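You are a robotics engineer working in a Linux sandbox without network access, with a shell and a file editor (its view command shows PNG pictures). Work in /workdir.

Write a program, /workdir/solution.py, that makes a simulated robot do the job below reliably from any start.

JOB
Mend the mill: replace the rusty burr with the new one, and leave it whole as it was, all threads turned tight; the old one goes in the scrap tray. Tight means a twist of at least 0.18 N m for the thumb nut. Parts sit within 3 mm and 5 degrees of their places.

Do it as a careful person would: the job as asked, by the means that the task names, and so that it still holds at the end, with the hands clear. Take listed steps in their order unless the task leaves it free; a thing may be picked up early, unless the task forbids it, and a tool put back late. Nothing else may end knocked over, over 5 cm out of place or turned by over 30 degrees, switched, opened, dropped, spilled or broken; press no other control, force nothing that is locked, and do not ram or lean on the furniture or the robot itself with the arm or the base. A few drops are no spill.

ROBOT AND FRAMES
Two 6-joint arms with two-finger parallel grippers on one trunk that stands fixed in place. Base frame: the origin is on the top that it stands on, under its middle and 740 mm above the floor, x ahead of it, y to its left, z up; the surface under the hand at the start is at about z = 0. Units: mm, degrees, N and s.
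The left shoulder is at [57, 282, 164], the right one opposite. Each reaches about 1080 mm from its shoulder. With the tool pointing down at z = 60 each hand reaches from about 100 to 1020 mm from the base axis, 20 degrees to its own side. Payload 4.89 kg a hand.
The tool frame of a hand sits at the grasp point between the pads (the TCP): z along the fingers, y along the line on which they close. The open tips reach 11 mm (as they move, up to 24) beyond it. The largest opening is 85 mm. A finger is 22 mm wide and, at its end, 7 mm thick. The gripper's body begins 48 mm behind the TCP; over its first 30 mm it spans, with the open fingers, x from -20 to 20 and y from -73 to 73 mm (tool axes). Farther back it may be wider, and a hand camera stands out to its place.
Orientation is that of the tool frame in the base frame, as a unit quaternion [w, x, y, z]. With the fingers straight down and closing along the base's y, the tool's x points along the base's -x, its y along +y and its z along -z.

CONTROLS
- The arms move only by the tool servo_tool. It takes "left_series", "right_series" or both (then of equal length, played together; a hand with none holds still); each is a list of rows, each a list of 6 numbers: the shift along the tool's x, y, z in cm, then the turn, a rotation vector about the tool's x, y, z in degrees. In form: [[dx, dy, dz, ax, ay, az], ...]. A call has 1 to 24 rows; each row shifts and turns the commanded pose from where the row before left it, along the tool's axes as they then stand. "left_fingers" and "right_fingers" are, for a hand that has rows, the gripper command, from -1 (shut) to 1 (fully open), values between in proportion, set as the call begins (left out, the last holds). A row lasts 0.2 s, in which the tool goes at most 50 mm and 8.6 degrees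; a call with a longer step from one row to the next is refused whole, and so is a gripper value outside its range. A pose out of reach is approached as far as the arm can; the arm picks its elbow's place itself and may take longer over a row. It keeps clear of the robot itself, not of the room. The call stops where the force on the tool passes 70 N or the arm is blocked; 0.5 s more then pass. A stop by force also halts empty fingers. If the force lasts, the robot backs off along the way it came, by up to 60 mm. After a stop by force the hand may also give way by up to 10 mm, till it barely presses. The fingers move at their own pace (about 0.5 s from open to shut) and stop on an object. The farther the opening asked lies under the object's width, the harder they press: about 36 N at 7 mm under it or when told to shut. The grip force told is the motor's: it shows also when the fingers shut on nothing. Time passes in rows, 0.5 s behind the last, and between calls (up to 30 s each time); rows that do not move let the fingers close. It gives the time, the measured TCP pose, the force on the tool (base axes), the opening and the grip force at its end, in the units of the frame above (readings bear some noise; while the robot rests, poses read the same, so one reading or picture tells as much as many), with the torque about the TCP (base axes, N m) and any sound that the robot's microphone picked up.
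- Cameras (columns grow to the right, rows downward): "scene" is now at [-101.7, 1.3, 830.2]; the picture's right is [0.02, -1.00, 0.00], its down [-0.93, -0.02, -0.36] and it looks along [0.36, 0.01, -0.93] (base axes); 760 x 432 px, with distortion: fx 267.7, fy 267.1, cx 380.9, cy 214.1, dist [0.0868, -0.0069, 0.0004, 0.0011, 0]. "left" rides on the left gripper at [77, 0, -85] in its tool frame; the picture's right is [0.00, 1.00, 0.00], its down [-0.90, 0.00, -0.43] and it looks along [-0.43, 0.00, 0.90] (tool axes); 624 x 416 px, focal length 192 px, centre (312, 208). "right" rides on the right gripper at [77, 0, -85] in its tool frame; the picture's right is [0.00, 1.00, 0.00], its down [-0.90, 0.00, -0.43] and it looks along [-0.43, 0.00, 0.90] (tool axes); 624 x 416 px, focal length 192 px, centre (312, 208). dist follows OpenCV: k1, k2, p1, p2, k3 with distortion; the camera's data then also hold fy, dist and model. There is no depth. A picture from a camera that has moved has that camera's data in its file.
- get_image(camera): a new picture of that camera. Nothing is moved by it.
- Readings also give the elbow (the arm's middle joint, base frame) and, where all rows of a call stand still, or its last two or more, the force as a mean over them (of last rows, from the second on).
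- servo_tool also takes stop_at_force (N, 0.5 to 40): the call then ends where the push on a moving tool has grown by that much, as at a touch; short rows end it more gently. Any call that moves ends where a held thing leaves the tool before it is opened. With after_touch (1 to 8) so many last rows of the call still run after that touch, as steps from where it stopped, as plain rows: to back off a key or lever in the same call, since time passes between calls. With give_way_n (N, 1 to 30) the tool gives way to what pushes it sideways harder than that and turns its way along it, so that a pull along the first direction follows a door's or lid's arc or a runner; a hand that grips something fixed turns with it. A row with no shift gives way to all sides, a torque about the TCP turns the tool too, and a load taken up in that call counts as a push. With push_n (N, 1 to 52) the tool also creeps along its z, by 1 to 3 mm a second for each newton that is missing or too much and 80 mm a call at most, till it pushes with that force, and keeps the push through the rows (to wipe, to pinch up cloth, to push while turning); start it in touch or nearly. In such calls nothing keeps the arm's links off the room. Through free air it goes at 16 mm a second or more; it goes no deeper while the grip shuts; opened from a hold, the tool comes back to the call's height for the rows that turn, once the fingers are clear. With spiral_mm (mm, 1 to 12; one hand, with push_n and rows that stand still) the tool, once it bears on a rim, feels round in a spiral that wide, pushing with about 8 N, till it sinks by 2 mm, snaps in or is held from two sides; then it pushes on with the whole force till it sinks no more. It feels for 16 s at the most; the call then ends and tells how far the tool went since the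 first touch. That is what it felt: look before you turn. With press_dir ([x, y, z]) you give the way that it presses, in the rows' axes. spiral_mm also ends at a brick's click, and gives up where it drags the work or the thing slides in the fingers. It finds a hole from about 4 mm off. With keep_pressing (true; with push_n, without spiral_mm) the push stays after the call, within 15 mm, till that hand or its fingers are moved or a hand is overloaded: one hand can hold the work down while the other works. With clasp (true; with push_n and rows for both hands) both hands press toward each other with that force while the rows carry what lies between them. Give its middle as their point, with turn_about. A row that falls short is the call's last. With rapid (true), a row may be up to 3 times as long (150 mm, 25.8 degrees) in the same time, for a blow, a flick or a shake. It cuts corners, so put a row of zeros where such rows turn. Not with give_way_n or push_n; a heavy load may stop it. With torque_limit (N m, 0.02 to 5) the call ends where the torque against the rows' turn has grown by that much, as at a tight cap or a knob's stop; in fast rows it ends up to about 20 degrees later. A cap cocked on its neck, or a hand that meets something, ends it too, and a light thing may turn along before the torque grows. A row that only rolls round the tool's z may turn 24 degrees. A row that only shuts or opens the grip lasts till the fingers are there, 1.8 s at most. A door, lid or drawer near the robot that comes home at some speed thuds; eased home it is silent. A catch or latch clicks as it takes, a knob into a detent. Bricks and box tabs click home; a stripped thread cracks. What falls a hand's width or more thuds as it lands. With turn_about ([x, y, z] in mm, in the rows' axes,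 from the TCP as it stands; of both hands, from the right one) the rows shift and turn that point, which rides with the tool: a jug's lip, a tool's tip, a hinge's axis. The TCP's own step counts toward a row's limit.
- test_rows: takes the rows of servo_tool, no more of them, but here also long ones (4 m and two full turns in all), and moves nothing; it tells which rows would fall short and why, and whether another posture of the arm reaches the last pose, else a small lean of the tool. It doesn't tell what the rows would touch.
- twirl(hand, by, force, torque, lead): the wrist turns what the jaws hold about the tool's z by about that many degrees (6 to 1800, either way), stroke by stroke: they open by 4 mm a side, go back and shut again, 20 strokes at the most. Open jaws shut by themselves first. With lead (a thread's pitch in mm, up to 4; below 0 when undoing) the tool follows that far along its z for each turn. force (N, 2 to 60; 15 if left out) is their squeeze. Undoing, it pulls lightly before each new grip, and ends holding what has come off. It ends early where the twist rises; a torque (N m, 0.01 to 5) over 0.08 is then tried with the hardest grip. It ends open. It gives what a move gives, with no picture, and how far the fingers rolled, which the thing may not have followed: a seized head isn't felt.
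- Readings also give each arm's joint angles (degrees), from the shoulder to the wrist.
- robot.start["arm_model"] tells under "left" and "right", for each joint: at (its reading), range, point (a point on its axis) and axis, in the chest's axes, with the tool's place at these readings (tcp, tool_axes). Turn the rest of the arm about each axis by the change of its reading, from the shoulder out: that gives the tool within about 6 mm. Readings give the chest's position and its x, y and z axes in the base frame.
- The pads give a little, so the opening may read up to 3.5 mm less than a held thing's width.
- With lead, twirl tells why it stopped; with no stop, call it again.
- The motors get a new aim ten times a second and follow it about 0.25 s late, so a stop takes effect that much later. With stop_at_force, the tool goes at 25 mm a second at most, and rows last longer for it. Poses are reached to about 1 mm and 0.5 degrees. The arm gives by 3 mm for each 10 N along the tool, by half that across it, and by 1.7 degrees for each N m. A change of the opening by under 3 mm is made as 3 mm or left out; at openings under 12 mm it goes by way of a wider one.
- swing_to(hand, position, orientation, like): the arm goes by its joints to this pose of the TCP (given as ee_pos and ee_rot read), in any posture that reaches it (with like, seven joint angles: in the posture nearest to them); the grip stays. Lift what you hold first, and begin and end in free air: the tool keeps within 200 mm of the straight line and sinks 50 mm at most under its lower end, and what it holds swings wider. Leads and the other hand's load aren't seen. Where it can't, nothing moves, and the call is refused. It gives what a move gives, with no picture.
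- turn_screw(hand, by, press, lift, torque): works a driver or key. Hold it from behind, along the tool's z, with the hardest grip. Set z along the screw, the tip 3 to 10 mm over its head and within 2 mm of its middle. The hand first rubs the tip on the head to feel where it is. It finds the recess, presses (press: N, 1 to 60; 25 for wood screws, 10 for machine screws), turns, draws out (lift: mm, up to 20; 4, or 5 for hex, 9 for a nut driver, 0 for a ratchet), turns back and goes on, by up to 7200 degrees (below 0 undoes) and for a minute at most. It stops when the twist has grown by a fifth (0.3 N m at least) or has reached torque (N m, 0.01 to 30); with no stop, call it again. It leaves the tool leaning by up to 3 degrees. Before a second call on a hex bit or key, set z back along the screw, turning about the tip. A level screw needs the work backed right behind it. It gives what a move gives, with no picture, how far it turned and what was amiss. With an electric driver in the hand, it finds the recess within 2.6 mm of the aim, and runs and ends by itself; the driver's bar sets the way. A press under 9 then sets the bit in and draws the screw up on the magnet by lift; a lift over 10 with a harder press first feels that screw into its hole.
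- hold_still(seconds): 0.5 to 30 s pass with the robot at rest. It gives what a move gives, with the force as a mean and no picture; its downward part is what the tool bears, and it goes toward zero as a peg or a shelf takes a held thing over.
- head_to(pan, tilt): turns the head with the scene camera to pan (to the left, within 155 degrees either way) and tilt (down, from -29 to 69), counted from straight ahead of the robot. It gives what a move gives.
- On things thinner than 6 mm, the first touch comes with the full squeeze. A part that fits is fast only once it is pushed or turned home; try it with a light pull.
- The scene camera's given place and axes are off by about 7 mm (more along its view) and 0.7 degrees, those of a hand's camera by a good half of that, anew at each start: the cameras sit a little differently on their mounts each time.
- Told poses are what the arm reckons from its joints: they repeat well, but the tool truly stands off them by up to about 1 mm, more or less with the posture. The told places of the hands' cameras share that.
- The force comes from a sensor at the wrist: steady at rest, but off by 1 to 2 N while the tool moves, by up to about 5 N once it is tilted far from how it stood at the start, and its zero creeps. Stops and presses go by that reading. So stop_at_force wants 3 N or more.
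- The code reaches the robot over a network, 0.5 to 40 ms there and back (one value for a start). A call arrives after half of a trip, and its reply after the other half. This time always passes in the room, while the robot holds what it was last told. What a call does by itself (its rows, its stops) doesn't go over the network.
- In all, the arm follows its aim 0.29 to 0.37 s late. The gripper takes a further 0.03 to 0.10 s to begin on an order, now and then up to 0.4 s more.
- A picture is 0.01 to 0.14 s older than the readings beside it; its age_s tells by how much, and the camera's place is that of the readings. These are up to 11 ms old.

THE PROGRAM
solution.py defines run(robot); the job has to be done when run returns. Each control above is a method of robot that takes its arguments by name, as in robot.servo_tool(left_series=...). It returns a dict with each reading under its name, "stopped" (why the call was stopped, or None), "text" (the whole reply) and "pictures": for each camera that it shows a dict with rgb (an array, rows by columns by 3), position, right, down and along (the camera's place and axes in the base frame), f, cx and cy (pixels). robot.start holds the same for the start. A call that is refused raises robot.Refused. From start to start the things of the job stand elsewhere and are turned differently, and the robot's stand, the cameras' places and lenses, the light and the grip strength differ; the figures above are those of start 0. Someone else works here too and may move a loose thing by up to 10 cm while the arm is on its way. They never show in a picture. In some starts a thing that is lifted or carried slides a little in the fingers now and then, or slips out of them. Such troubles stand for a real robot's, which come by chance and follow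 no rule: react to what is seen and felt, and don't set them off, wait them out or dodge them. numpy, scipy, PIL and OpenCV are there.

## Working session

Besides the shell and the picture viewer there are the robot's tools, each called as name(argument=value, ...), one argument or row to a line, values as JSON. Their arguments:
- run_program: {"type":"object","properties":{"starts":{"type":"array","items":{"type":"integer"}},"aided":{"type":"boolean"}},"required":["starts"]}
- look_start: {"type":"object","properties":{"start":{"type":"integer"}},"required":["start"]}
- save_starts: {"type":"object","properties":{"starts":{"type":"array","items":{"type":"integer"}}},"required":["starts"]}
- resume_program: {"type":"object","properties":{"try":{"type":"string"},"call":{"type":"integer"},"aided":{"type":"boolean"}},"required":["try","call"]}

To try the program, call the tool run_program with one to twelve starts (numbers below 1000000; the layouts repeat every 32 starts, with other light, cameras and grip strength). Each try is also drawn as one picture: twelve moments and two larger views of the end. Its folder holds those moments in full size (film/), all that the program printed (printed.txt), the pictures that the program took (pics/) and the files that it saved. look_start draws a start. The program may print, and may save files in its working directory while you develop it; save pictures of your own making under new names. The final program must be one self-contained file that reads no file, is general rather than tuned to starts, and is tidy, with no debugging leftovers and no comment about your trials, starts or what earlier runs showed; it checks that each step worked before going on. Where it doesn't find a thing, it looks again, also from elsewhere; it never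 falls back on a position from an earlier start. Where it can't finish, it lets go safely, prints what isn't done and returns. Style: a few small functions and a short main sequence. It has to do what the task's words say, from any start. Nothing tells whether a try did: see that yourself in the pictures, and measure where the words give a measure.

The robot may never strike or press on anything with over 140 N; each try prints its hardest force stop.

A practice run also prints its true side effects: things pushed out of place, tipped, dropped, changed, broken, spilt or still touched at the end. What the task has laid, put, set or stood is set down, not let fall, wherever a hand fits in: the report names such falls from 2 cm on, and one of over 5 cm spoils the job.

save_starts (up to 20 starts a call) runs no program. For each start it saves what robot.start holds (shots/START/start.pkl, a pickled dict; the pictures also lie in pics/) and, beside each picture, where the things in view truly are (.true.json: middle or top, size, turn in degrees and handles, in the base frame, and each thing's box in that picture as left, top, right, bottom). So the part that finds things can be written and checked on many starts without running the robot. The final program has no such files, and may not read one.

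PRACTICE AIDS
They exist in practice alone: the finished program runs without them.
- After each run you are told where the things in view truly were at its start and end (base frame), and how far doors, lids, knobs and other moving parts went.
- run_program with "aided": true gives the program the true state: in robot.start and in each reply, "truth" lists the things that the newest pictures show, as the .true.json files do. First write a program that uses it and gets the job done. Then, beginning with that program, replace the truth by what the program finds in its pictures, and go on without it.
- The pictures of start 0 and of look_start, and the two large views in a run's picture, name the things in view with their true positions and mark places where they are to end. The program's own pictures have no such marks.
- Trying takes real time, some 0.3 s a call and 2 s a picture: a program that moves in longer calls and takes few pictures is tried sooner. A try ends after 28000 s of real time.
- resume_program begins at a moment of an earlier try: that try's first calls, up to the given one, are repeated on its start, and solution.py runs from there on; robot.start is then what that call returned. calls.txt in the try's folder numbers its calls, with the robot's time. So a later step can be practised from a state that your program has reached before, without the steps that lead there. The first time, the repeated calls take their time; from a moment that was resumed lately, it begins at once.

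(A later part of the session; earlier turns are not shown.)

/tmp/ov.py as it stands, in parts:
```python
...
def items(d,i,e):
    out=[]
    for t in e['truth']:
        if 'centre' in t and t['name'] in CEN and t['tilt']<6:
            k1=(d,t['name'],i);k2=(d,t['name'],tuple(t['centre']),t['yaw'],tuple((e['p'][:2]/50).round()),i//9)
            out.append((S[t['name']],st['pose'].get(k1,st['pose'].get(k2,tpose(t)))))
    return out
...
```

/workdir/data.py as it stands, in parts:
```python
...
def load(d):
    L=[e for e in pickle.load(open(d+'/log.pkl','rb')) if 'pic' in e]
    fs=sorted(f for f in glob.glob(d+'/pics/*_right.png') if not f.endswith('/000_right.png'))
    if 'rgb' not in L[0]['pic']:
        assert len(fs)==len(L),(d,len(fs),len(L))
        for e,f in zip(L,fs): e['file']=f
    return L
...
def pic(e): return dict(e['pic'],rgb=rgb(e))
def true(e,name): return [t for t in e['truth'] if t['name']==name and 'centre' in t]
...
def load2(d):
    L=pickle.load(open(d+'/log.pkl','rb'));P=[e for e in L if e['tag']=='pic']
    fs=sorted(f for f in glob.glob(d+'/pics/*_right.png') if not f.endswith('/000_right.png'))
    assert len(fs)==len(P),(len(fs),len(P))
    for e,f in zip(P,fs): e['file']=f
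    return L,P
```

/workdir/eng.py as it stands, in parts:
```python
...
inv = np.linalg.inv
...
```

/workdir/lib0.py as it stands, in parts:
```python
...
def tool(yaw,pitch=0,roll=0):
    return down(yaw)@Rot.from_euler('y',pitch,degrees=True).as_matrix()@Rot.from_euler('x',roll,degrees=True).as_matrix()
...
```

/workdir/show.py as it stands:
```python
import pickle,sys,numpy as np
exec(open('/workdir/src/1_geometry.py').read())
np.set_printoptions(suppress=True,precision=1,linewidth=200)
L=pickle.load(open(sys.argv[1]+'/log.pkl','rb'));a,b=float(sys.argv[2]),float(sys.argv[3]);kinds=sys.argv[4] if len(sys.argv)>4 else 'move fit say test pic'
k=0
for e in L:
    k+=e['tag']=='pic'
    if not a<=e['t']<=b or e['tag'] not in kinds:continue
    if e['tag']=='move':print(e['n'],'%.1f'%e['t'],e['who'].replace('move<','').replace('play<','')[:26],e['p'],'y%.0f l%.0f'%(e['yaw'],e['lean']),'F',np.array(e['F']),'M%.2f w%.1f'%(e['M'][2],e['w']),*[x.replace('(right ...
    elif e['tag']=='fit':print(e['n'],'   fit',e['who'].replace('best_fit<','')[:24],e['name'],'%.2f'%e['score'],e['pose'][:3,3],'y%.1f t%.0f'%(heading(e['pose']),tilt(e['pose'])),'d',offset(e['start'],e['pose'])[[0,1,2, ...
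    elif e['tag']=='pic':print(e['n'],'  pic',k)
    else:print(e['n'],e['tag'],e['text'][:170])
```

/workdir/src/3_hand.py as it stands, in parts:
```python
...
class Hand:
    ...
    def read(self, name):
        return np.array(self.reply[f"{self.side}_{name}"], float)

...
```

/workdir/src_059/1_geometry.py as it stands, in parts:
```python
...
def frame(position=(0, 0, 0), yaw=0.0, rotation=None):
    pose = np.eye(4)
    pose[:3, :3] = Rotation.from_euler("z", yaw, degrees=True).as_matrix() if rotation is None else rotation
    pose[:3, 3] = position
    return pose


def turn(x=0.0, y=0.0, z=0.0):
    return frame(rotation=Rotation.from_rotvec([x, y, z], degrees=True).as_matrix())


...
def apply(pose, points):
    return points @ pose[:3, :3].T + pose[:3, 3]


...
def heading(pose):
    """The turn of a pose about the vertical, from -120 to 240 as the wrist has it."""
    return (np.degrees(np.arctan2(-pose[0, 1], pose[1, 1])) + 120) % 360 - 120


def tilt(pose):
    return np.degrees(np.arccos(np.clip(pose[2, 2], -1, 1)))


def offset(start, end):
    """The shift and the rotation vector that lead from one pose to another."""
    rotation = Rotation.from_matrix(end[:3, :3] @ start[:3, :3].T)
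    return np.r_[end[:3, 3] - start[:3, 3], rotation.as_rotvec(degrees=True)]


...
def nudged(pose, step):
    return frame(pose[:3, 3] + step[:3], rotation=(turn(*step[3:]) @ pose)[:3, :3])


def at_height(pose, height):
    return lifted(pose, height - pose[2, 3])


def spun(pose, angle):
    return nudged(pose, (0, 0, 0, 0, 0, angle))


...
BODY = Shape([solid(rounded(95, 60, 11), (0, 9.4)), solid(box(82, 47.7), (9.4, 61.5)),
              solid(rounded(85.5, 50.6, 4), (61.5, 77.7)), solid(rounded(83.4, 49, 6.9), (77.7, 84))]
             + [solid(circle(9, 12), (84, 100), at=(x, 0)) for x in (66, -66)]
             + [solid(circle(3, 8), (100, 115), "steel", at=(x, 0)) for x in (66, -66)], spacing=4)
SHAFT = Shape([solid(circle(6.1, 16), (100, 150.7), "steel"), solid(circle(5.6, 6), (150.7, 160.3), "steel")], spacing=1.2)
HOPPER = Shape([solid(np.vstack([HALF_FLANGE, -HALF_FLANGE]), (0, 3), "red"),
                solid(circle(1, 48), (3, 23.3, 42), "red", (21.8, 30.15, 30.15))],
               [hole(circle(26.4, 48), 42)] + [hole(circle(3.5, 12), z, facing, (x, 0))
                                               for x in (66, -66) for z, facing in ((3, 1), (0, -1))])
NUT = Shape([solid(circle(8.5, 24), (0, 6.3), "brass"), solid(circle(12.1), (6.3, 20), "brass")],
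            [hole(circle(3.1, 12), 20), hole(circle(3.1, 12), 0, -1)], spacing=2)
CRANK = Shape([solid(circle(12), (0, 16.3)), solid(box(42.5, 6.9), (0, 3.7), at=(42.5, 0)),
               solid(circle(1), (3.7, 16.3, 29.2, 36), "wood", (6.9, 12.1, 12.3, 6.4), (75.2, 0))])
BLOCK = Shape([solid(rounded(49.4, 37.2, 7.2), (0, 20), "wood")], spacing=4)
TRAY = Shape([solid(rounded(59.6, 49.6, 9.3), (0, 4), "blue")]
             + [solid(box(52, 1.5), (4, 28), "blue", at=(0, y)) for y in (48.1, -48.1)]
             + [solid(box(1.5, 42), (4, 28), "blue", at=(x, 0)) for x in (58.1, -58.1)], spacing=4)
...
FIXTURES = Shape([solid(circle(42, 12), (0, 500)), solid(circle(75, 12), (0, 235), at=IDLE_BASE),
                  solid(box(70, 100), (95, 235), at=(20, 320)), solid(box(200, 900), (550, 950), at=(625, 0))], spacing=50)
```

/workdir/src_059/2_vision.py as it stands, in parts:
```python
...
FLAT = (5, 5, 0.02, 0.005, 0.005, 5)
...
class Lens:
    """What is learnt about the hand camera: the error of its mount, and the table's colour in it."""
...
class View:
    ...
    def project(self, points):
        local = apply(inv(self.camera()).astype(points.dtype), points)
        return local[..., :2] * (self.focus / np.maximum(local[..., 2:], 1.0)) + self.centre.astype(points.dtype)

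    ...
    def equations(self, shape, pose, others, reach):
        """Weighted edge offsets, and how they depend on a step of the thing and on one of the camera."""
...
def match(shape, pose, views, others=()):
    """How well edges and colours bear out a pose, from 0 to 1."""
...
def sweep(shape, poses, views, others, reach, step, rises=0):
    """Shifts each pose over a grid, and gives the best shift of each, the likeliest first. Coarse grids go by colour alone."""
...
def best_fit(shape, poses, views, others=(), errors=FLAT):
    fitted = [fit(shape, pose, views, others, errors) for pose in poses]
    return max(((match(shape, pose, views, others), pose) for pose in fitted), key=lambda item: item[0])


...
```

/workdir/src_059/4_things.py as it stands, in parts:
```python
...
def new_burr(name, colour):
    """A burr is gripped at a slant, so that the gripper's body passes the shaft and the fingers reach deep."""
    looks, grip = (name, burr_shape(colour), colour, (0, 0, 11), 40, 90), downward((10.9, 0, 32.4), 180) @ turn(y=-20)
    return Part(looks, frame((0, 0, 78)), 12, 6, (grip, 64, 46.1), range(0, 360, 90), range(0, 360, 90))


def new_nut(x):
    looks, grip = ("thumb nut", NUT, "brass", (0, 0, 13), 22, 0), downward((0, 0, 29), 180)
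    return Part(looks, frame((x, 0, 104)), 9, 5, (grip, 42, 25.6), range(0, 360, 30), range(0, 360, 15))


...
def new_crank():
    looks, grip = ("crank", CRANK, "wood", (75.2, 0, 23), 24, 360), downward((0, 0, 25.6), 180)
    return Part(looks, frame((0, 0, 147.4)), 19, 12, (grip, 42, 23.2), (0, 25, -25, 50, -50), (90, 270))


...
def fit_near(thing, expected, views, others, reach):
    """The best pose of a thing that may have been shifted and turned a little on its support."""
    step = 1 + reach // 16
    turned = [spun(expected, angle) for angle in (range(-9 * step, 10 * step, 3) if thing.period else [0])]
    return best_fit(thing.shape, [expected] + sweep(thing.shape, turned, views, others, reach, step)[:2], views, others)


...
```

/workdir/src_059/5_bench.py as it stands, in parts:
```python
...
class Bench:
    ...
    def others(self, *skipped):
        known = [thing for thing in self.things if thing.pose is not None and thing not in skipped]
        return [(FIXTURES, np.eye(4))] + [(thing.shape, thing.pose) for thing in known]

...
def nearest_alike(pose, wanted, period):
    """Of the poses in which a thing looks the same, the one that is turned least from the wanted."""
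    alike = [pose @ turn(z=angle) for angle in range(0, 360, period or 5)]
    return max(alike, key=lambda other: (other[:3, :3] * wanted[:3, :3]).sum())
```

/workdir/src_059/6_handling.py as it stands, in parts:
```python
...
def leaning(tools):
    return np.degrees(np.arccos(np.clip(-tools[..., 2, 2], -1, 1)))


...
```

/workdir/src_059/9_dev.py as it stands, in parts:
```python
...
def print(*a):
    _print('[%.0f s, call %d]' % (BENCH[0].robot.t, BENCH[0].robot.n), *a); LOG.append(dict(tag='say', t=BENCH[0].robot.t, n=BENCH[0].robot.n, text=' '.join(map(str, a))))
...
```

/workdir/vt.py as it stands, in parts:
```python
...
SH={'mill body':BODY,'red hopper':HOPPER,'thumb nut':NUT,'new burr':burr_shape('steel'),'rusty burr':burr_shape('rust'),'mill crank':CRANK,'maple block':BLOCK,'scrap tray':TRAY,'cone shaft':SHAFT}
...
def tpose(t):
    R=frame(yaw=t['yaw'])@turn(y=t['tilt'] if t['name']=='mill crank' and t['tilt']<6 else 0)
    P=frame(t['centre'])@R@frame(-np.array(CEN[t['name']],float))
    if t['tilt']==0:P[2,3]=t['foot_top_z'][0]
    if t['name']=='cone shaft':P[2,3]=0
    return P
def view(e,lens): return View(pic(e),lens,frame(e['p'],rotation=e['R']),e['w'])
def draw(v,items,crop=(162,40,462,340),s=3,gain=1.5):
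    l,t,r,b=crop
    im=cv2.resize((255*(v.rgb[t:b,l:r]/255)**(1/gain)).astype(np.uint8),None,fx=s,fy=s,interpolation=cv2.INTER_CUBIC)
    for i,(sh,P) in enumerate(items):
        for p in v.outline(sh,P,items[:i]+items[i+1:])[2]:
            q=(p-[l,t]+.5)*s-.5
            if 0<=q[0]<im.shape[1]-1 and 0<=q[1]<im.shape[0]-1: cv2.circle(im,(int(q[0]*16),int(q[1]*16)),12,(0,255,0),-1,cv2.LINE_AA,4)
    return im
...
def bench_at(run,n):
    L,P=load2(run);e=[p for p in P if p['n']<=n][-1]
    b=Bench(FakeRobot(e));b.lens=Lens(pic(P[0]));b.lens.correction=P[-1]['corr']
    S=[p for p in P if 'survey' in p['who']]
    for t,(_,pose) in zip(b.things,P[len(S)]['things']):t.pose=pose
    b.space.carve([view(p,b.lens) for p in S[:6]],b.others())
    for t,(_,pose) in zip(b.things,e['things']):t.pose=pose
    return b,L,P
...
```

```bash
cd /workdir && python3 show.py runs/062_start217 700 815 "move fit say pic" | cut -c1-200 | head -60; cat vt.py | head -60
```

```text
358 706.3 arrive [295.8 240.8 219.6] y180 l0 F [-1.1 -0.5 -0.2] M0.00 w85.1
359 708.2 arrive [295.8 240.9  95.4] y180 l0 F [-0.6 -0.2  0.3] M0.02 w85.1
360   pic 50
361 712.5 arrive [295.7 240.8  95.3] y65 l0 F [-0.4 -0.2  0. ] M0.02 w85.1
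362   pic 51
363 717.0 arrive [295.6 240.9  95.7] y-50 l0 F [0.  0.1 0.1] M0.03 w85.1
364   pic 52
364    fit fit_near<track<look_arou mill 0.26 [211.3  99.9  -0. ] y-107.3 t0 d [-0.4  0.4 -0.  -0.1]
364    fit fit_near<track<look_arou scrap tray 0.30 [231.  362.7   0. ] y126.2 t0 d [ 0.1  0.2  0.  -0.2]
364    fit fit_near<track<look_arou crank 0.49 [301.5 265.2   0. ] y-66.0 t0 d [ 0.3  0.1  0.  -0.5]
364    fit fit_lying<sightings<find thumb nut 0.42 [300.9 242.3   3.9] y-71.5 t27 d [0.  0.  0.  0.3]
367 748.2 arrive [289.7 254.2  96. ] y48 l0 F [-0.4 -0.2 -0.1] M0.00 w42.3
368 749.8 arrive [290.  254.5  96.6] y48 l17 F [-0.2 -0.2  0.7] M0.02 w42.3
369 750.9 arrive [290.  254.8  75. ] y48 l17 F [-0.4 -0.1  1. ] M0.05 w42.3
370   pic 53
370    fit fit_near<track<approach thumb nut 0.60 [300.8 242.7   3.9] y213.4 t27 d [-0.1  0.4  0.   1. ]
371 753.0 take [289.4 253.4  67.9] y49 l17 F [-0.2  0.3  0.9] M0.05 w42.3
372 755.5 take [291.6 242.4  30.9] y49 l17 F [-0.6 -0.3  0.7] M0.08 w42.3
373 756.8 grip<take [291.6 242.5  31.1] y49 l17 F [-0.3  0.   1.1] M0.06 w25.5
374 758.6 lift_off [291.4 242.3  46.1] y49 l17 F [-0.6  0.2  0. ] M0.05 w25.5
382 761.9 arrive [291.5 242.1  66.2] y49 l17 F [-0.5  0.3 -0.3] M0.04 w25.5
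383 763.4 arrive [291.6 241.7  66.6] y49 l0 F [-0.3  0.3 -1. ] M0.01 w25.5
384 764.7 arrive [212.7 245.3  66.4] y60 l0 F [ 0.3  0.1 -0.8] M0.00 w25.5
385 766.6 arrive [212.8 244.9  66.7] y60 l35 F [0.4 0.1 1. ] M0.04 w25.5
386 767.7 arrive [212.7 244.8  45.7] y60 l35 F [-0.4  0.3  1. ] M0.09 w25.2
387 769.5 set_down [212.5 244.5  29.6] y60 l35 F [0.1 0.2 0.7] M0.07 w25.2 stopped in row 7 : the force on the tool changed by as much as was asked
388 770.8 grip<release [212.9 244.6  30.2] y60 l35 F [ 0.1 -0.5  1.4] M0.04 w42.3
389 772.4 release [225.6 267.3  67.2] y60 l35 F [-0.6  0.   0.5] M0.09 w42.3
390   pic 54
390    fit fit_near<track<set_down thumb nut 0.54 [208.3 237.6  -0. ] y223.2 t0 d [-1.7 -2.4 -0.   0.5]
393 777.3 arrive [225.7 267.1  93.4] y60 l35 F [ 0.2 -0.4  0.6] M0.03 w42.3
394 779.2 arrive [225.8 266.7  93.7] y60 l0 F [-0.4 -0.1 -0.1] M0.00 w42.3
395 780.7 arrive [207.9 237.4  93.4] y44 l0 F [0.2 0.2 0.2] M0.01 w42.3
396 781.9 arrive [208.1 237.4  73.9] y44 l0 F [-0.3  0.2 -0.2] M0.01 w42.3
397   pic 55
397    fit fit_near<track<approach thumb nut 0.32 [206.5 235.1  -0. ] y223.2 t0 d [-1.8 -2.5 -0.  -0. ]
398 783.6 take [207.2 235.1  67.1] y43 l0 F [-0.5 -0.2  0.7] M0.03 w42.3
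399 786.2 take [207.1 235.1  28.4] y43 l0 F [-0.2  0.1  0.6] M0.02 w42.3
400 787.5 grip<take [207.2 235.1  28.5] y43 l0 F [-0.5  0.1  0.8] M0.01 w26.0
401   pic 56
401    fit fit_near<track<take thumb nut 0.28 [205.2 234.7   0. ] y223.3 t0 d [-1.6 -0.1 -0.   0.1]
402 789.9 lift_off [207.1 235.1  43.1] y43 l0 F [ 0.   0.4 -1.2] M0.01 w26.0
403 791.4 arrive [207.3 235.7 161.1] y43 l0 F [-0.6 -0.6 -1.2] M-0.01 w26.0
404 793.1 arrive [231.2 163.5 161.4] y73 l0 F [-0.5  0.3 -0.8] M0.02 w26.0
405 794.3 arrive [231.3 163.5 150.8] y73 l0 F [ 0.  -0.1  0.2] M0.03 w26.0
406   pic 57
406    fit fit_near<track<hover mill 0.55 [212.6 100.5  -0. ] y-107.1 t0 d [ 0.9  1.  -0.   0.1]
406    fit measure_hold<hover<inser thumb nut 0.23 [231.  162.8 122.2] y-107.5 t1 d [-0.1  0.  -0.1 -0.2]
407 796.5 insert [232.4 163.7 151. ] y73 l0 F [-0.5  0.2 -0.7] M0.00 w26.0
408 797.9 insert [232.3 164.5 143.6] y73 l0 F [0.  0.1 0.9] M0.01 w26.0 stopped in row 4 : the force on the tool changed by as much as was asked
409 799.0 insert<fit_part [232.3 164.5 143.6] y73 l0 F [-0.9 -1.7  7.2] M0.02 w26.0
410 805.4 insert<fit_part [231.4 160.8 132.5] y73 l1 F [-0.4  0.2  1. ] M0.01 w26.0 the right tool went since the first touch: [-0.8, -3.4, -11.1] stopped in row 2 : it sank and bears again, or is hel
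411 806.7 grip<regrip [231.4 160.8 132.5] y73 l1 F [-0.7  0.1  0.3] M0.02 w36.1
412 809.0 regrip<screw_on [231.5 161.1 139. ] y205 l1 F [-0.8  0.1 -0.4] M-0.01 w36.1
413 810.5 grip<regrip [231.3 161.7 141.3] y205 l1 F [-1.7  0.5  6.2] M0.01 w16.5
413 say Trying again: the thumb nut is not on its stud.
414 812.3 grip<back_off [231.3 161.8 141.3] y205 l1 F [-1.  -0.2 -0.8] M0.01 w24.9
415 813.8 back_off [231.1 160.6 183.5] y205 l1 F [-0.7 -0.4 -0.6] M0.00 w24.9
416 814.9 arrive [230.9 160.6 200. ] y205 l1 F [-0.4 -0.1 -1.1] M0.01 w24.9
import pickle,glob,time,sys
exec(''.join(open(f).read() for f in sorted(glob.glob('/workdir/src/[1-8]_*.py'))))
from data import load,load2,pic,rgb,true,sheet
SH={'mill body':BODY,'red hopper':HOPPER,'thumb nut':NUT,'new burr':burr_shape('steel'),'rusty burr':burr_shape('rust'),'mill crank':CRANK,'maple block':BLOCK,'scrap tray':TRAY,'cone shaft':SHAFT}
CEN={'cone shaft':(0,0,112.5),'mill body':(0,0,57.5),'red hopper':(0,0,21),'thumb nut':(0,0,10),'new burr':(0,0,11),'rusty burr':(0,0,11),'mill crank':(37.5,0,18),'maple block':(0,0,10),'scrap tray':(0,0,14)}
def tpose(t):
    R=frame(yaw=t['yaw'])@turn(y=t['tilt'] if t['name']=='mill crank' and t['tilt']<6 else 0)
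    P=frame(t['centre'])@R@frame(-np.array(CEN[t['name']],float))
    if t['tilt']==0:P[2,3]=t['foot_top_z'][0]
    if t['name']=='cone shaft':P[2,3]=0
    return P
def view(e,lens): return View(pic(e),lens,frame(e['p'],rotation=e['R']),e['w'])
def draw(v,items,crop=(162,40,462,340),s=3,gain=1.5):
    l,t,r,b=crop
    im=cv2.resize((255*(v.rgb[t:b,l:r]/255)**(1/gain)).astype(np.uint8),None,fx=s,fy=s,interpolation=cv2.INTER_CUBIC)
    for i,(sh,P) in enumerate(items):
        for p in v.outline(sh,P,items[:i]+items[i+1:])[2]:
            q=(p-[l,t]+.5)*s-.5
            if 0<=q[0]<im.shape[1]-1 and 0<=q[1]<im.shape[0]-1: cv2.circle(im,(int(q[0]*16),int(q[1]*16)),12,(0,255,0),-1,cv2.LINE_AA,4)
    return im
np.set_printoptions(suppress=True,linewidth=200)
class FakeRobot:
    def __init__(s,e): s.start={'right_ee_pos':e['p'],'right_ee_rot':np.roll(Rotation.from_matrix(e['R']).as_quat(),1),'right_width':e['w'],'right_force':[0,0,0]}
    def test_rows(s,**k): return {'text':'every row'}
def bench_at(run,n):
    L,P=load2(run);e=[p for p in P if p['n']<=n][-1]
    b=Bench(FakeRobot(e));b.lens=Lens(pic(P[0]));b.lens.correction=P[-1]['corr']
    S=[p for p in P if 'survey' in p['who']]
    for t,(_,pose) in zip(b.things,P[len(S)]['things']):t.pose=pose
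    b.space.carve([view(p,b.lens) for p in S[:6]],b.others())
    for t,(_,pose) in zip(b.things,e['things']):t.pose=pose
    return b,L,P
def space_pic(b,s=6):
    h=(b.space.field<0).sum(2)*CELL
    im=cv2.applyColorMap(np.clip(h*255/290,0,255).astype(np.uint8)[::-1,::-1],cv2.COLORMAP_JET)[...,::-1]
    im=cv2.resize(im,None,fx=s,fy=s,interpolation=cv2.INTER_NEAREST)
    for sh,p in b.others():
        for q in apply(p,sh.sparse): cv2.circle(im,(int((516-q[1])/CELL*s),int((556-q[0])/CELL*s)),1,(255,255,255),-1)
    return im
```

```bash
cd /workdir && cat data.py | head -40; cat > f1.py <<'EOF'
from vt import *
run='runs/062_start217'
L,P=load2(run)
ims=[]
for n in (364,370,390,397,401,406):
    b,_,_=bench_at(run,n);e=[p for p in P if p['n']==n][0];v=view(e,b.lens)
    f=[x for x in L if x['tag']=='fit' and x['n']==n and x['name']=='thumb nut'][-1]
    pose=f['pose'];c=v.project(apply(pose,np.array([[0,0,10.]])))[0].astype(int)
    flip=pose@frame(NUT.middle)@turn(y=180)@frame(-NUT.middle)
    nut=b.nuts[1]
    s2,p2=fit_near(nut,flip,[v],b.others(nut),10)
    print(n,'%.2f'%f['score'],'flipped %.2f'%s2,[(t['centre'],t['tilt']) for t in e['truth'] if t['name']=='thumb nut'])
    ims.append(draw(v,[(NUT,pose)],(c[0]-50,c[1]-50,c[0]+50,c[1]+50),4))
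cv2.imwrite('f1.png',np.vstack([np.hstack(ims[:3]),np.hstack(ims[3:])])[...,::-1])
EOF
python3 f1.py
```

```text
import pickle,glob,numpy as np,cv2
def load(d):
    L=[e for e in pickle.load(open(d+'/log.pkl','rb')) if 'pic' in e]
    fs=sorted(f for f in glob.glob(d+'/pics/*_right.png') if not f.endswith('/000_right.png'))
    if 'rgb' not in L[0]['pic']:
        assert len(fs)==len(L),(d,len(fs),len(L))
        for e,f in zip(L,fs): e['file']=f
    return L
def rgb(e):
    return e['pic']['rgb'] if 'rgb' in e['pic'] else cv2.imread(e['file'])[...,::-1].copy()
def pic(e): return dict(e['pic'],rgb=rgb(e))
def true(e,name): return [t for t in e['truth'] if t['name']==name and 'centre' in t]
def sheet(ims,cols,out,scale=1):
    ims=[cv2.resize(i,None,fx=scale,fy=scale,interpolation=cv2.INTER_CUBIC) if scale!=1 else i for i in ims]
    h=max(i.shape[0] for i in ims);w=max(i.shape[1] for i in ims)
    M=np.zeros((h*((len(ims)+cols-1)//cols),w*cols,3),np.uint8)
    for k,i in enumerate(ims):M[k//cols*h:k//cols*h+i.shape[0],k%cols*w:k%cols*w+i.shape[1]]=i
    cv2.imwrite(out,M[...,::-1])
def load2(d):
    L=pickle.load(open(d+'/log.pkl','rb'));P=[e for e in L if e['tag']=='pic']
    fs=sorted(f for f in glob.glob(d+'/pics/*_right.png') if not f.endswith('/000_right.png'))
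    assert len(fs)==len(P),(len(fs),len(P))
    for e,f in zip(P,fs): e['file']=f
    return L,P
364 0.42 flipped 0.39 [([296.0, 240.0, 13.0], 164), ([195.0, 37.0, 114.0], 0)]
370 0.60 flipped 0.36 [([296.0, 240.0, 13.0], 164), ([195.0, 37.0, 114.0], 0)]
390 0.54 flipped 0.39 [([209.0, 237.0, 10.0], 180), ([195.0, 37.0, 114.0], 0)]
397 0.32 flipped 0.34 [([209.0, 237.0, 10.0], 180), ([195.0, 37.0, 114.0], 0)]
401 0.28 flipped 0.06 [([209.0, 237.0, 10.0], 180), ([195.0, 37.0, 114.0], 0)]
406 0.23 flipped 0.04 [([232.0, 166.0, 132.0], 180), ([195.0, 37.0, 114.0], 0)]
```

View /workdir/f1.png

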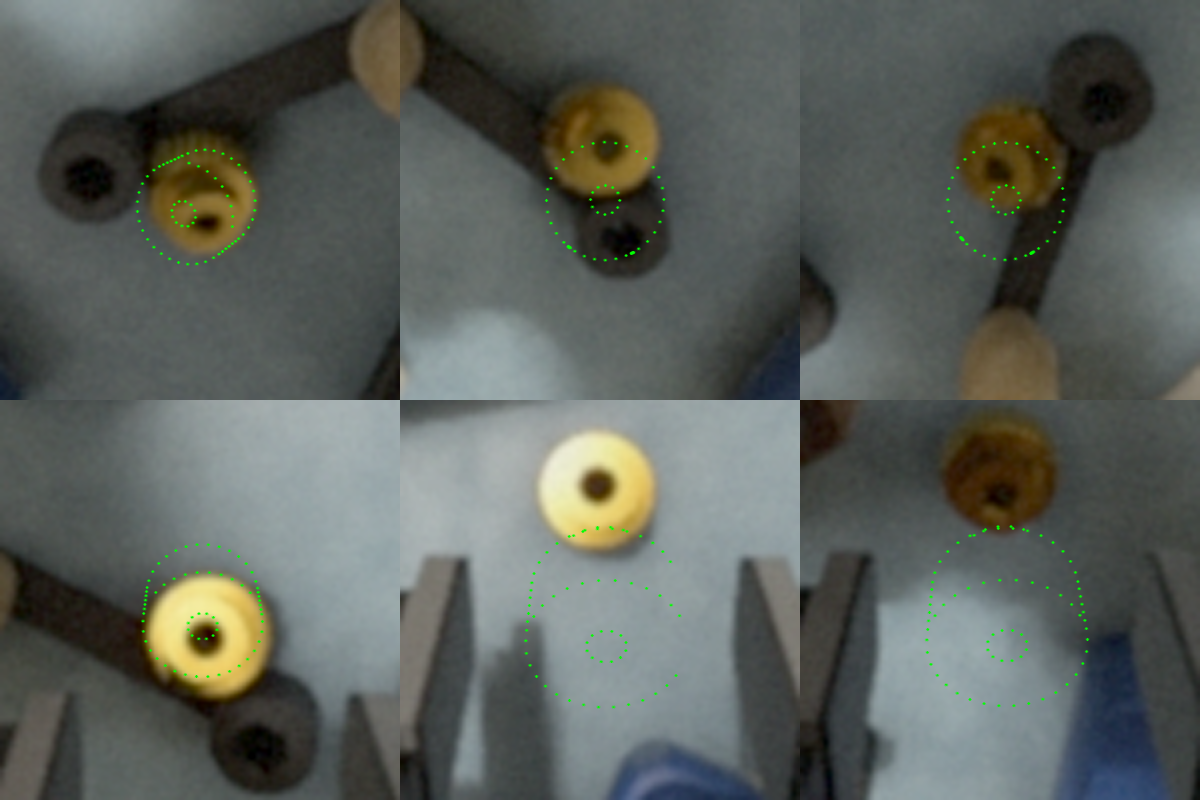

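```bash
cd /workdir && ls runs/062_start217/pics | tail -3; ls runs/062_start217/pics | grep -c '^1[0-9][0-9][0-9]_'; python3 - <<'EOF'
s=open('data.py').read()
s=s.replace("fs=sorted(f for f in glob.glob(d+'/pics/*_right.png') if not f.endswith('/000_right.png'))","fs=sorted((f for f in glob.glob(d+'/pics/*_right.png') if not f.endswith('/000_right.png')),key=lambda f:int(f.split('/')[-1].split('_')[0]))")
open('data.py','w').write(s)
EOF
python3 f1.py
```

```text
976_right.png
982_right.json
982_right.png
4
364 0.42 flipped 0.33 [([296.0, 240.0, 13.0], 164), ([195.0, 37.0, 114.0], 0)]
370 0.60 flipped 0.38 [([296.0, 240.0, 13.0], 164), ([195.0, 37.0, 114.0], 0)]
390 0.54 flipped 0.43 [([209.0, 237.0, 10.0], 180), ([195.0, 37.0, 114.0], 0)]
397 0.32 flipped 0.48 [([209.0, 237.0, 10.0], 180), ([195.0, 37.0, 114.0], 0)]
401 0.28 flipped 0.36 [([209.0, 237.0, 10.0], 180), ([195.0, 37.0, 114.0], 0)]
406 0.23 flipped 0.41 [([232.0, 166.0, 132.0], 180), ([195.0, 37.0, 114.0], 0)]
```

View /workdir/f1.png

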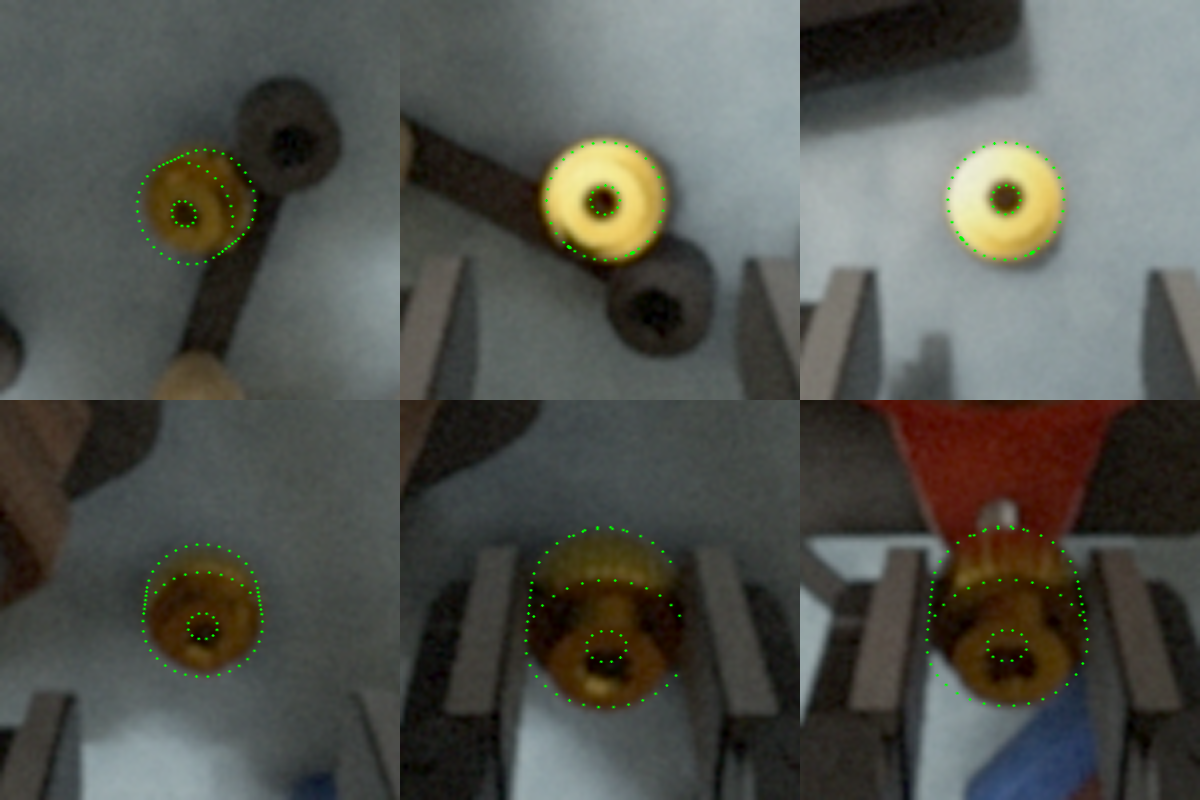

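```bash
cd /workdir && nproc && cat > f2.py <<'EOF'
from vt import *
import os
from multiprocessing import Pool
def overturned(shape,pose): return pose@frame(shape.middle)@turn(y=180)@frame(-shape.middle)
def one(run):
    out=[]
    try: L,P=load2(run)
    except Exception: return out
    if not P or 'corr' not in P[-1] or P[-1]['corr'] is None or not P[0].get('truth'): return out
    lens=Lens(pic(P[0]));lens.correction=P[-1]['corr']
    for f in L:
        if f['tag']=='fit' and f['name'] in('thumb nut','new burr') and f['who'].endswith('approach') and 'fit_near' in f['who'] and abs(tilt(f['pose'])-90)>85 and f['pose'][2,3]<60 and f['score']>0.2:
            e=[p for p in P if p['n']==f['n']]
            if not e: continue
            e=e[0];sh=SH[f['name']]
            T=sorted(true(e,f['name']),key=lambda t:norm(np.array(t['centre'])-f['pose'][:3,3]))
            if not T: continue
            v=view(e,lens)
            oth=[(FIXTURES,np.eye(4))]+[(s,p) for s,(n,p) in zip([BODY,SHAFT,TRAY,BLOCK,CRANK,HOPPER,NUT,NUT,SH['rusty burr'],SH['new burr']],e['things']) if p is not None and not(n==f['name'] and norm(p[:3,3]-f['pose'][:3,3])<20)]
            th=new_nut(0) if sh is NUT else new_burr('b','steel')
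            s1,p1=fit_near(th,f['pose'],[v],oth,10);s2,p2=fit_near(th,overturned(sh,f['pose']),[v],oth,10)
            right=abs(T[0]['tilt']-tilt(f['pose']))<30
            out.append((f['name'],right,round(tilt(f['pose'])),round(s1,2),round(s2,2),run,f['n'],round(float(leaning(v.tool)))))
    return out
if __name__=='__main__':
    runs=[r for r in sorted(glob.glob('runs/0[2-6]*_start*')) if os.path.exists(r+'/log.pkl') and r>'runs/027']
    with Pool(os.cpu_count()) as p: R=sum(p.map(one,runs,1),[])
    pickle.dump(R,open('f2.pkl','wb'))
    for name in('thumb nut','new burr'):
        for right in(True,False):
            for t in (0,180):
                S=sorted((round(r[4]-r[3],2),)+r[3:] for r in R if r[0]==name and r[1]==right and abs(r[2]-t)<10)
                print(name,'right' if right else 'WRONG',t,len(S),np.percentile([s[0] for s in S],[0,10,50,90,100]) if S else '')
                for s in (S[-5:] if right else S[:8]): print('   ',s)
EOF
OMP_NUM_THREADS=1 timeout 560 python3 f2.py
```

```text
2
thumb nut right 0 100 [-0.38  -0.341 -0.275 -0.199 -0.16 ]
    (np.float64(-0.17), np.float64(0.45), np.float64(0.28), 'runs/039_start38', 290, 0)
    (np.float64(-0.17), np.float64(0.5), np.float64(0.33), 'runs/062_start217', 249, 0)
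    (np.float64(-0.17), np.float64(0.56), np.float64(0.39), 'runs/035_start54', 223, 0)
    (np.float64(-0.17), np.float64(0.56), np.float64(0.39), 'runs/040_start149', 229, 0)
    (np.float64(-0.16), np.float64(0.32), np.float64(0.16), 'runs/039_start76', 285, 0)
thumb nut right 180 3 [-0.25  -0.236 -0.18  -0.14  -0.13 ]
    (np.float64(-0.25), np.float64(0.58), np.float64(0.33), 'runs/035_start75', 170, 45)
    (np.float64(-0.18), np.float64(0.54), np.float64(0.36), 'runs/035_start75', 152, 0)
    (np.float64(-0.13), np.float64(0.48), np.float64(0.35), 'runs/039_start61', 106, 45)
thumb nut WRONG 0 1 [0.16 0.16 0.16 0.16 0.16]
    (np.float64(0.16), np.float64(0.32), np.float64(0.48), 'runs/062_start217', 397, 0)
thumb nut WRONG 180 0 
new burr right 0 48 [-0.2   -0.183 -0.16  -0.117 -0.09 ]
    (np.float64(-0.11), np.float64(0.55), np.float64(0.44), 'runs/040_start58', 178, 20)
    (np.float64(-0.11), np.float64(0.57), np.float64(0.46), 'runs/062_start225', 195, 20)
    (np.float64(-0.11), np.float64(0.61), np.float64(0.5), 'runs/039_start73', 203, 20)
    (np.float64(-0.1), np.float64(0.55), np.float64(0.45), 'runs/035_start75', 268, 20)
    (np.float64(-0.09), np.float64(0.58), np.float64(0.49), 'runs/039_start61', 258, 20)
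new burr right 180 0 
new burr WRONG 0 0 
new burr WRONG 180 0 
```

```bash
cd /workdir && cat > f3.py <<'EOF'
from vt import *
run='runs/062_start225'
L,P=load2(run)
print('corr',offset(np.eye(4),P[-1]['corr']).round(2))
for f in L:
    if f['tag']=='fit' and f['n']<260 and f['score']>.25 and f['who'].startswith('fit_near'):
        e=[p for p in P if p['n']<=f['n']][-1]
        nm={'mill':'mill body','hopper':'red hopper','crank':'mill crank'}.get(f['name'],f['name'])
        T=[tpose(t) for t in true(e,nm)]
        if not T: continue
        T=min(T,key=lambda t:norm(t[:3,3]-f['pose'][:3,3]))
        print(f['n'],f['who'][15:30],f['name'],'%.2f'%f['score'],'err',(f['pose']-T)[:2,3].round(1),'yaw %.0f'%heading(frame(rotation=e['R'])),'z %.0f'%e['p'][2])
n=251
b,_,_=bench_at(run,n);e=[p for p in P if p['n']==n][0];v=view(e,b.lens)
F=[x for x in L if x['tag']=='fit' and x['n']==n]
cv2.imwrite('f3.png',draw(v,[(BODY,F[0]['pose']),(HOPPER,F[1]['pose'])],(212,80,412,300),5)[...,::-1])
EOF
python3 f3.py
```

```text
corr [-1.97 -1.93  8.93  0.37  0.32  0.17]
16 measure_mill hopper 0.58 err [0.5 0.2] yaw 89 z 216
24 approach mill 0.54 err [ 0.7 -0.6] yaw 89 z 233
24 approach crank 0.62 err [ 1.6 -0.9] yaw 89 z 233
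28 take crank 0.43 err [2. 1.] yaw 89 z 172
40 set_down crank 0.56 err [0.5 1.1] yaw 90 z 70
43 approach mill 0.56 err [ 0.9 -0.3] yaw 90 z 193
43 approach thumb nut 0.56 err [1.1 0.6] yaw 90 z 193
47 take thumb nut 0.54 err [1.9 2. ] yaw 90 z 133
92 set_down thumb nut 0.61 err [-0.2  1. ] yaw 150 z 74
96 approach mill 0.47 err [1.5 0.6] yaw 89 z 193
96 approach thumb nut 0.62 err [1.4 1. ] yaw 89 z 193
100 take thumb nut 0.43 err [2.2 2.7] yaw 89 z 133
145 set_down thumb nut 0.58 err [-0.1  0.2] yaw 180 z 74
148 approach mill 0.53 err [ 1.3 -2. ] yaw 89 z 198
148 approach hopper 0.53 err [0.6 1.6] yaw 89 z 198
152 take hopper 0.40 err [2.1 1.2] yaw 89 z 138
164 set_down hopper 0.47 err [1.4 1.1] yaw 60 z 83
169 approach mill 0.52 err [ 1.1 -1.2] yaw 89 z 166
169 approach rusty burr 0.71 err [ 0.7 -0.5] yaw 89 z 166
173 take rusty burr 0.46 err [1.1 2.3] yaw 88 z 110
181 discard scrap tray 0.48 err [ 0.5 -2.1] yaw 167 z 127
186 set_down rusty burr 0.67 err [0.2 0.4] yaw 167 z 91
195 approach new burr 0.57 err [ 0.4 -1.1] yaw -92 z 96
204 approach new burr 0.59 err [ 0.  -0.9] yaw -94 z 94
208 take new burr 0.45 err [-0.5 -3. ] yaw -95 z 52
215 hover mill 0.49 err [ 1.  -1.6] yaw 89 z 204
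218 hover mill 0.42 err [ 2.4 -1. ] yaw 90 z 126
225 check_seated mill 0.48 err [ 1.6 -0.8] yaw 89 z 154
225 check_seated new burr 0.63 err [0.4 0.2] yaw 89 z 154
232 approach hopper 0.49 err [1.1 1. ] yaw 61 z 84
236 take hopper 0.40 err [2.2 0.3] yaw 60 z 38
241 hover mill 0.43 err [ 1.3 -1.3] yaw 90 z 210
244 hover mill 0.49 err [ 1.6 -1.6] yaw 90 z 165
251 check_seated mill 0.50 err [ 1.5 -1.8] yaw 89 z 183
251 check_seated hopper 0.53 err [0.5 0.4] yaw 89 z 183
```

View /workdir/f3.png

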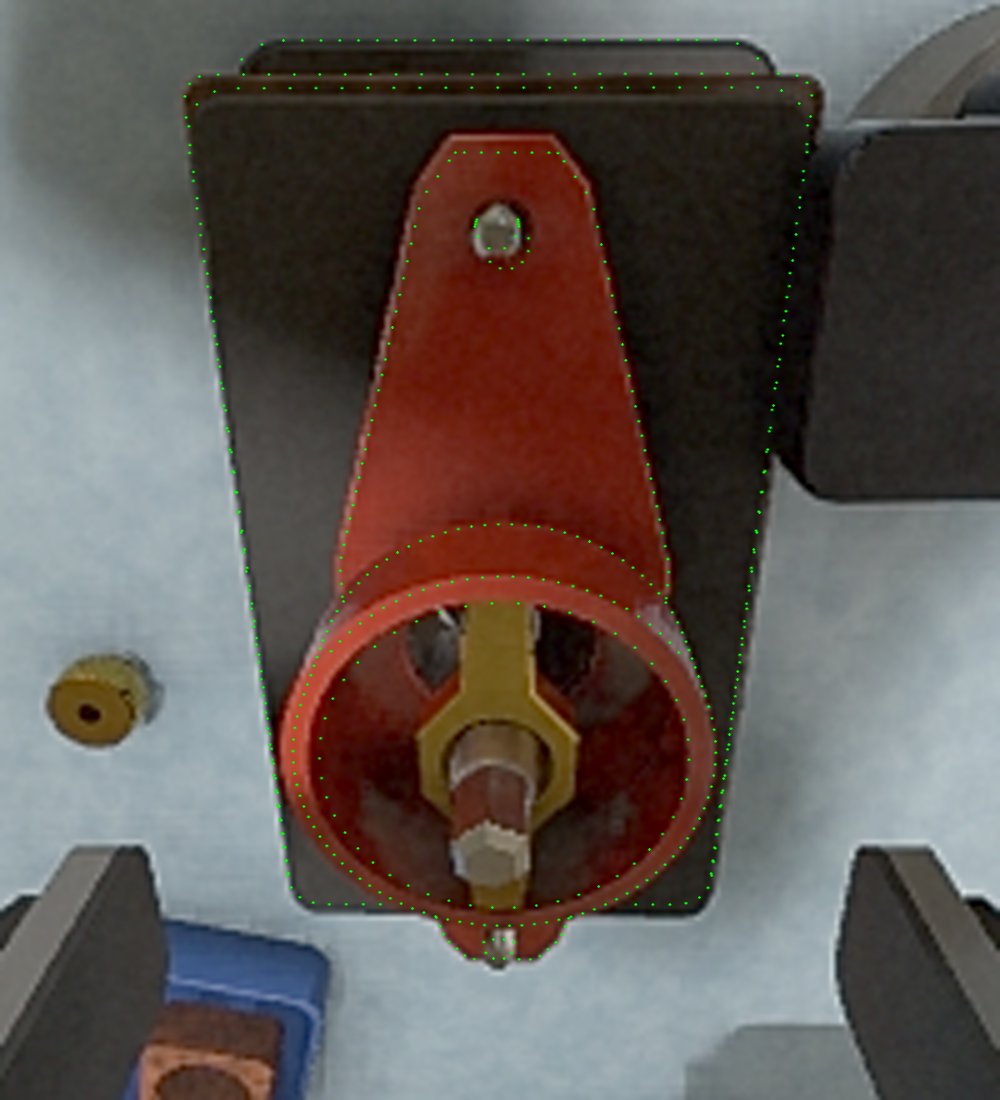

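```bash
cd /workdir && cat > f4.py <<'EOF'
from vt import *
import os
seen={}
for r in sorted(glob.glob('runs/0[2-6]*_start*')):
    if os.path.exists(r+'/log.pkl') and r>'runs/027':
        L=pickle.load(open(r+'/log.pkl','rb'));P=[e for e in L if e['tag']=='pic']
        if len(P)>8 and P[-1].get('corr') is not None and P[0].get('truth'): seen[int(r.split('start')[1])]=(r,offset(np.eye(4),P[-1]['corr']))
C=np.array([c for _,c in seen.values()]);print(len(C),C.mean(0).round(2),C.std(0).round(2));print(np.sort(C[:,2]).round(1))
pickle.dump(seen,open('f4.pkl','wb'))
run='runs/062_start225';L,P=load2(run)
lens=Lens(pic(P[0]));corr=P[-1]['corr'];lens.correction=corr
close=[view(e,lens) for e in P[2:6]]
things=dict(P[6]['things']);mill=things['mill'];crank=new_crank()
shapes=[(BODY,np.eye(4)),(HOPPER,frame((0,0,100))),(CRANK,crank.seat@turn(y=3)),(NUT,frame((66,0,104))),(NUT,frame((-66,0,104)))]
def refine(pose,reaches,pz=4):
    stiffness = 1 / np.square([*FLAT, 4, 4, pz, 0.4, 0.4, 0.4])
    for reach in reaches:
        placed = [(shape, pose @ seat) for shape, seat in shapes]
        rows = np.vstack([view.equations(*placed[i], placed[:i] + placed[i + 1:], reach) for view in close for i in (0, 1)])
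        rates = rows[:, :12]
        wanted = rates.T @ rows[:, 12] - stiffness * np.r_[np.zeros(6), offset(np.eye(4), lens.correction)]
        step = np.linalg.solve(rates.T @ rates + np.diag(stiffness), wanted)
        pose, lens.correction = nudged(pose, step[:6] * [1, 1, 0, 0, 0, 1]), nudged(lens.correction, step[6:])
    placed = [(shape, pose @ seat) for shape, seat in shapes]
    return pose,[round(match(*placed[i],close,placed[:i]+placed[i+1:]),3) for i in range(5)]
for dz in (-4,0,3,6,9):
    lens.correction=nudged(corr,np.array([0,0,dz,0,0,0.]))
    pose,s=refine(mill,(3,3,2,2,1.5,1.5,1.5,1.5,1.5,1.5))
    print(dz,offset(np.eye(4),lens.correction).round(2),pose[:2,3].round(1),s)
print(P[0]['pic'])
EOF
python3 f4.py
```

```text
70 [ 0.   -1.05  0.27 -0.01  0.03  0.01] [2.47 2.17 4.64 0.21 0.2  0.11]
[-10.8 -10.1  -7.4  -7.3  -6.3  -5.9  -5.1  -5.   -4.9  -4.9  -4.8  -4.6  -4.6  -4.5  -3.7  -3.3  -3.2  -3.2  -3.1  -2.9  -2.9  -2.7  -2.5  -1.8  -1.7  -1.7  -1.3  -0.8  -0.8  -0.6  -0.2  -0.2   0.
   0.1   0.1   0.3   0.5   0.8   1.1   1.2   1.5   1.6   1.7   1.8   1.8   1.9   2.6   2.6   2.7   2.9   3.2   3.4   3.5   3.6   3.7   3.7   4.1   4.1   4.9   5.    5.7   6.    6.3   7.2   7.4   7.6
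   8.4   8.9   9.   10.9]
-4 [-1.47 -1.72  9.6   0.49  0.18  0.1 ] [120.5  52.2] [np.float64(0.531), np.float64(0.673), np.float64(0.436), np.float64(0.43), np.float64(0.631)]
0 [ 0.15 -2.19 11.31  0.41 -0.27 -0.15] [120.6  51.9] [np.float64(0.593), np.float64(0.789), np.float64(0.559), np.float64(0.528), np.float64(0.649)]
3 [ 0.74 -3.39 11.61  0.07 -0.45 -0.23] [120.6  51.7] [np.float64(0.626), np.float64(0.793), np.float64(0.584), np.float64(0.543), np.float64(0.652)]
6 [ 0.82 -3.89 11.83 -0.09 -0.48 -0.24] [120.7  51.7] [np.float64(0.636), np.float64(0.789), np.float64(0.598), np.float64(0.566), np.float64(0.663)]
9 [ 0.83 -4.01 11.96 -0.14 -0.5  -0.25] [120.7  51.8] [np.float64(0.642), np.float64(0.778), np.float64(0.59), np.float64(0.55), np.float64(0.66)]
{'position': array([163.4,  60.5, 424.7]), 'right': array([ 0.0009,  1.    , -0.0008]), 'down': array([ 0.903 , -0.0004,  0.4296]), 'along': array([ 0.4296, -0.0011, -0.903 ]), 'f': 192.4, 'cx': 312.0, 'cy': 208.0, 'age_s': 0.105}
```

```bash
cd /workdir && cat > f5.py <<'EOF'
from vt import *
import os
from multiprocessing import Pool
seen=pickle.load(open('f4.pkl','rb'))
crank=new_crank()
shapes=[(BODY,np.eye(4)),(HOPPER,frame((0,0,100))),(CRANK,crank.seat@turn(y=3)),(NUT,frame((66,0,104))),(NUT,frame((-66,0,104)))]
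def cal(lens,views,poses,reaches,depth=0):
    lateral = np.vstack([np.c_[np.eye(2), -view.told[:2, :3] @ inv(view.told)[:3, :3] @ view.tool[:3, :2]] for view in views])
    solution = np.linalg.lstsq(lateral, np.concatenate([pose[:2, 3] for pose in poses]), rcond=None)[0]
    back=inv(views[0].told)[:3, :3] @ views[0].tool[:3, :3]
    lens.correction = frame(back@np.r_[solution[2:],depth])
    yaw = heading(poses[0]) + np.median([offset(poses[0], pose)[5] for pose in poses])
    pose = frame((*solution[:2], 0), yaw)
    stiffness = 1 / np.square([*FLAT, 4, 4, 4, 0.4, 0.4, 0.4])
    for reach in reaches:
        placed = [(shape, pose @ seat) for shape, seat in shapes]
        rows = np.vstack([view.equations(*placed[i], placed[:i] + placed[i + 1:], reach) for view in views for i in (0, 1)])
        rates = rows[:, :12]
        wanted = rates.T @ rows[:, 12] - stiffness * np.r_[np.zeros(6), offset(np.eye(4), lens.correction)]
        step = np.linalg.solve(rates.T @ rates + np.diag(stiffness), wanted)
        pose, lens.correction = nudged(pose, step[:6] * [1, 1, 0, 0, 0, 1]), nudged(lens.correction, step[6:])
    placed = [(shape, pose @ seat) for shape, seat in shapes]
    return np.mean([match(*placed[i],views,placed[:i]+placed[i+1:]) for i in (0,1)]),offset(np.eye(4),lens.correction),pose
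OLD=(5, 5, 4, 4, 3, 3, 2, 2, 1.5, 1.5, 1.5)
def one(item):
    start,(run,_)=item;L,P=load2(run)
    S=[p for p in P if 'survey' in p['who'] or 'measure_mill' in p['who'] or 'find_mill' in p['who']]
    lens=Lens(pic(P[0]));close=[view(e,lens) for e in P[2:6]]
    rough=nearest_alike(dict(P[2]['things'])['hopper'],frame(yaw=-90),180);apparent=[]
    for v in close:
        starts = sweep(HOPPER, [spun(rough, angle) for angle in range(-12, 13, 3)], [v], [], 20, 1.5)
        apparent.append(at_height(best_fit(HOPPER, starts[:2], [v])[1], 0))
    t=time.time()
    out=[cal(lens,close,apparent,OLD),cal(lens,close,apparent,np.geomspace(6,1.5,30)),cal(lens,close,apparent,np.geomspace(6,1.5,20),8),cal(lens,close,apparent,np.geomspace(6,1.5,20),-8)]
    print(start,*['%.3f'%o[0] for o in out],'z',*['%.1f'%o[1][2] for o in out],'dxy %.1f'%max(norm((o[1]-out[1][1])[:2]) for o in out),'%.0fs'%(time.time()-t),flush=True)
    return start,out
if __name__=='__main__':
    with Pool(2) as p: R=p.map(one,list(seen.items()),1)
    pickle.dump(R,open('f5.pkl','wb'))
EOF
OMP_NUM_THREADS=1 timeout 570 python3 f5.py > f5.txt 2>&1; wc -l f5.txt; awk '{d=$3-$2; m=$4>$5?$4:$5; if (d>0.015||d<-0.015||m-$3>0.01) print}' f5.txt; tail -3 f5.txt
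```

```text
95 f5.txt
225 0.590 0.715 0.711 0.696 z 8.9 11.8 11.6 11.5 dxy 3.4 4s
    raise self._value
ValueError: matmul: Input operand 0 does not have enough dimensions (has 0, gufunc core with signature (n?,k),(k,m?)->(n?,m?) requires 1)
```

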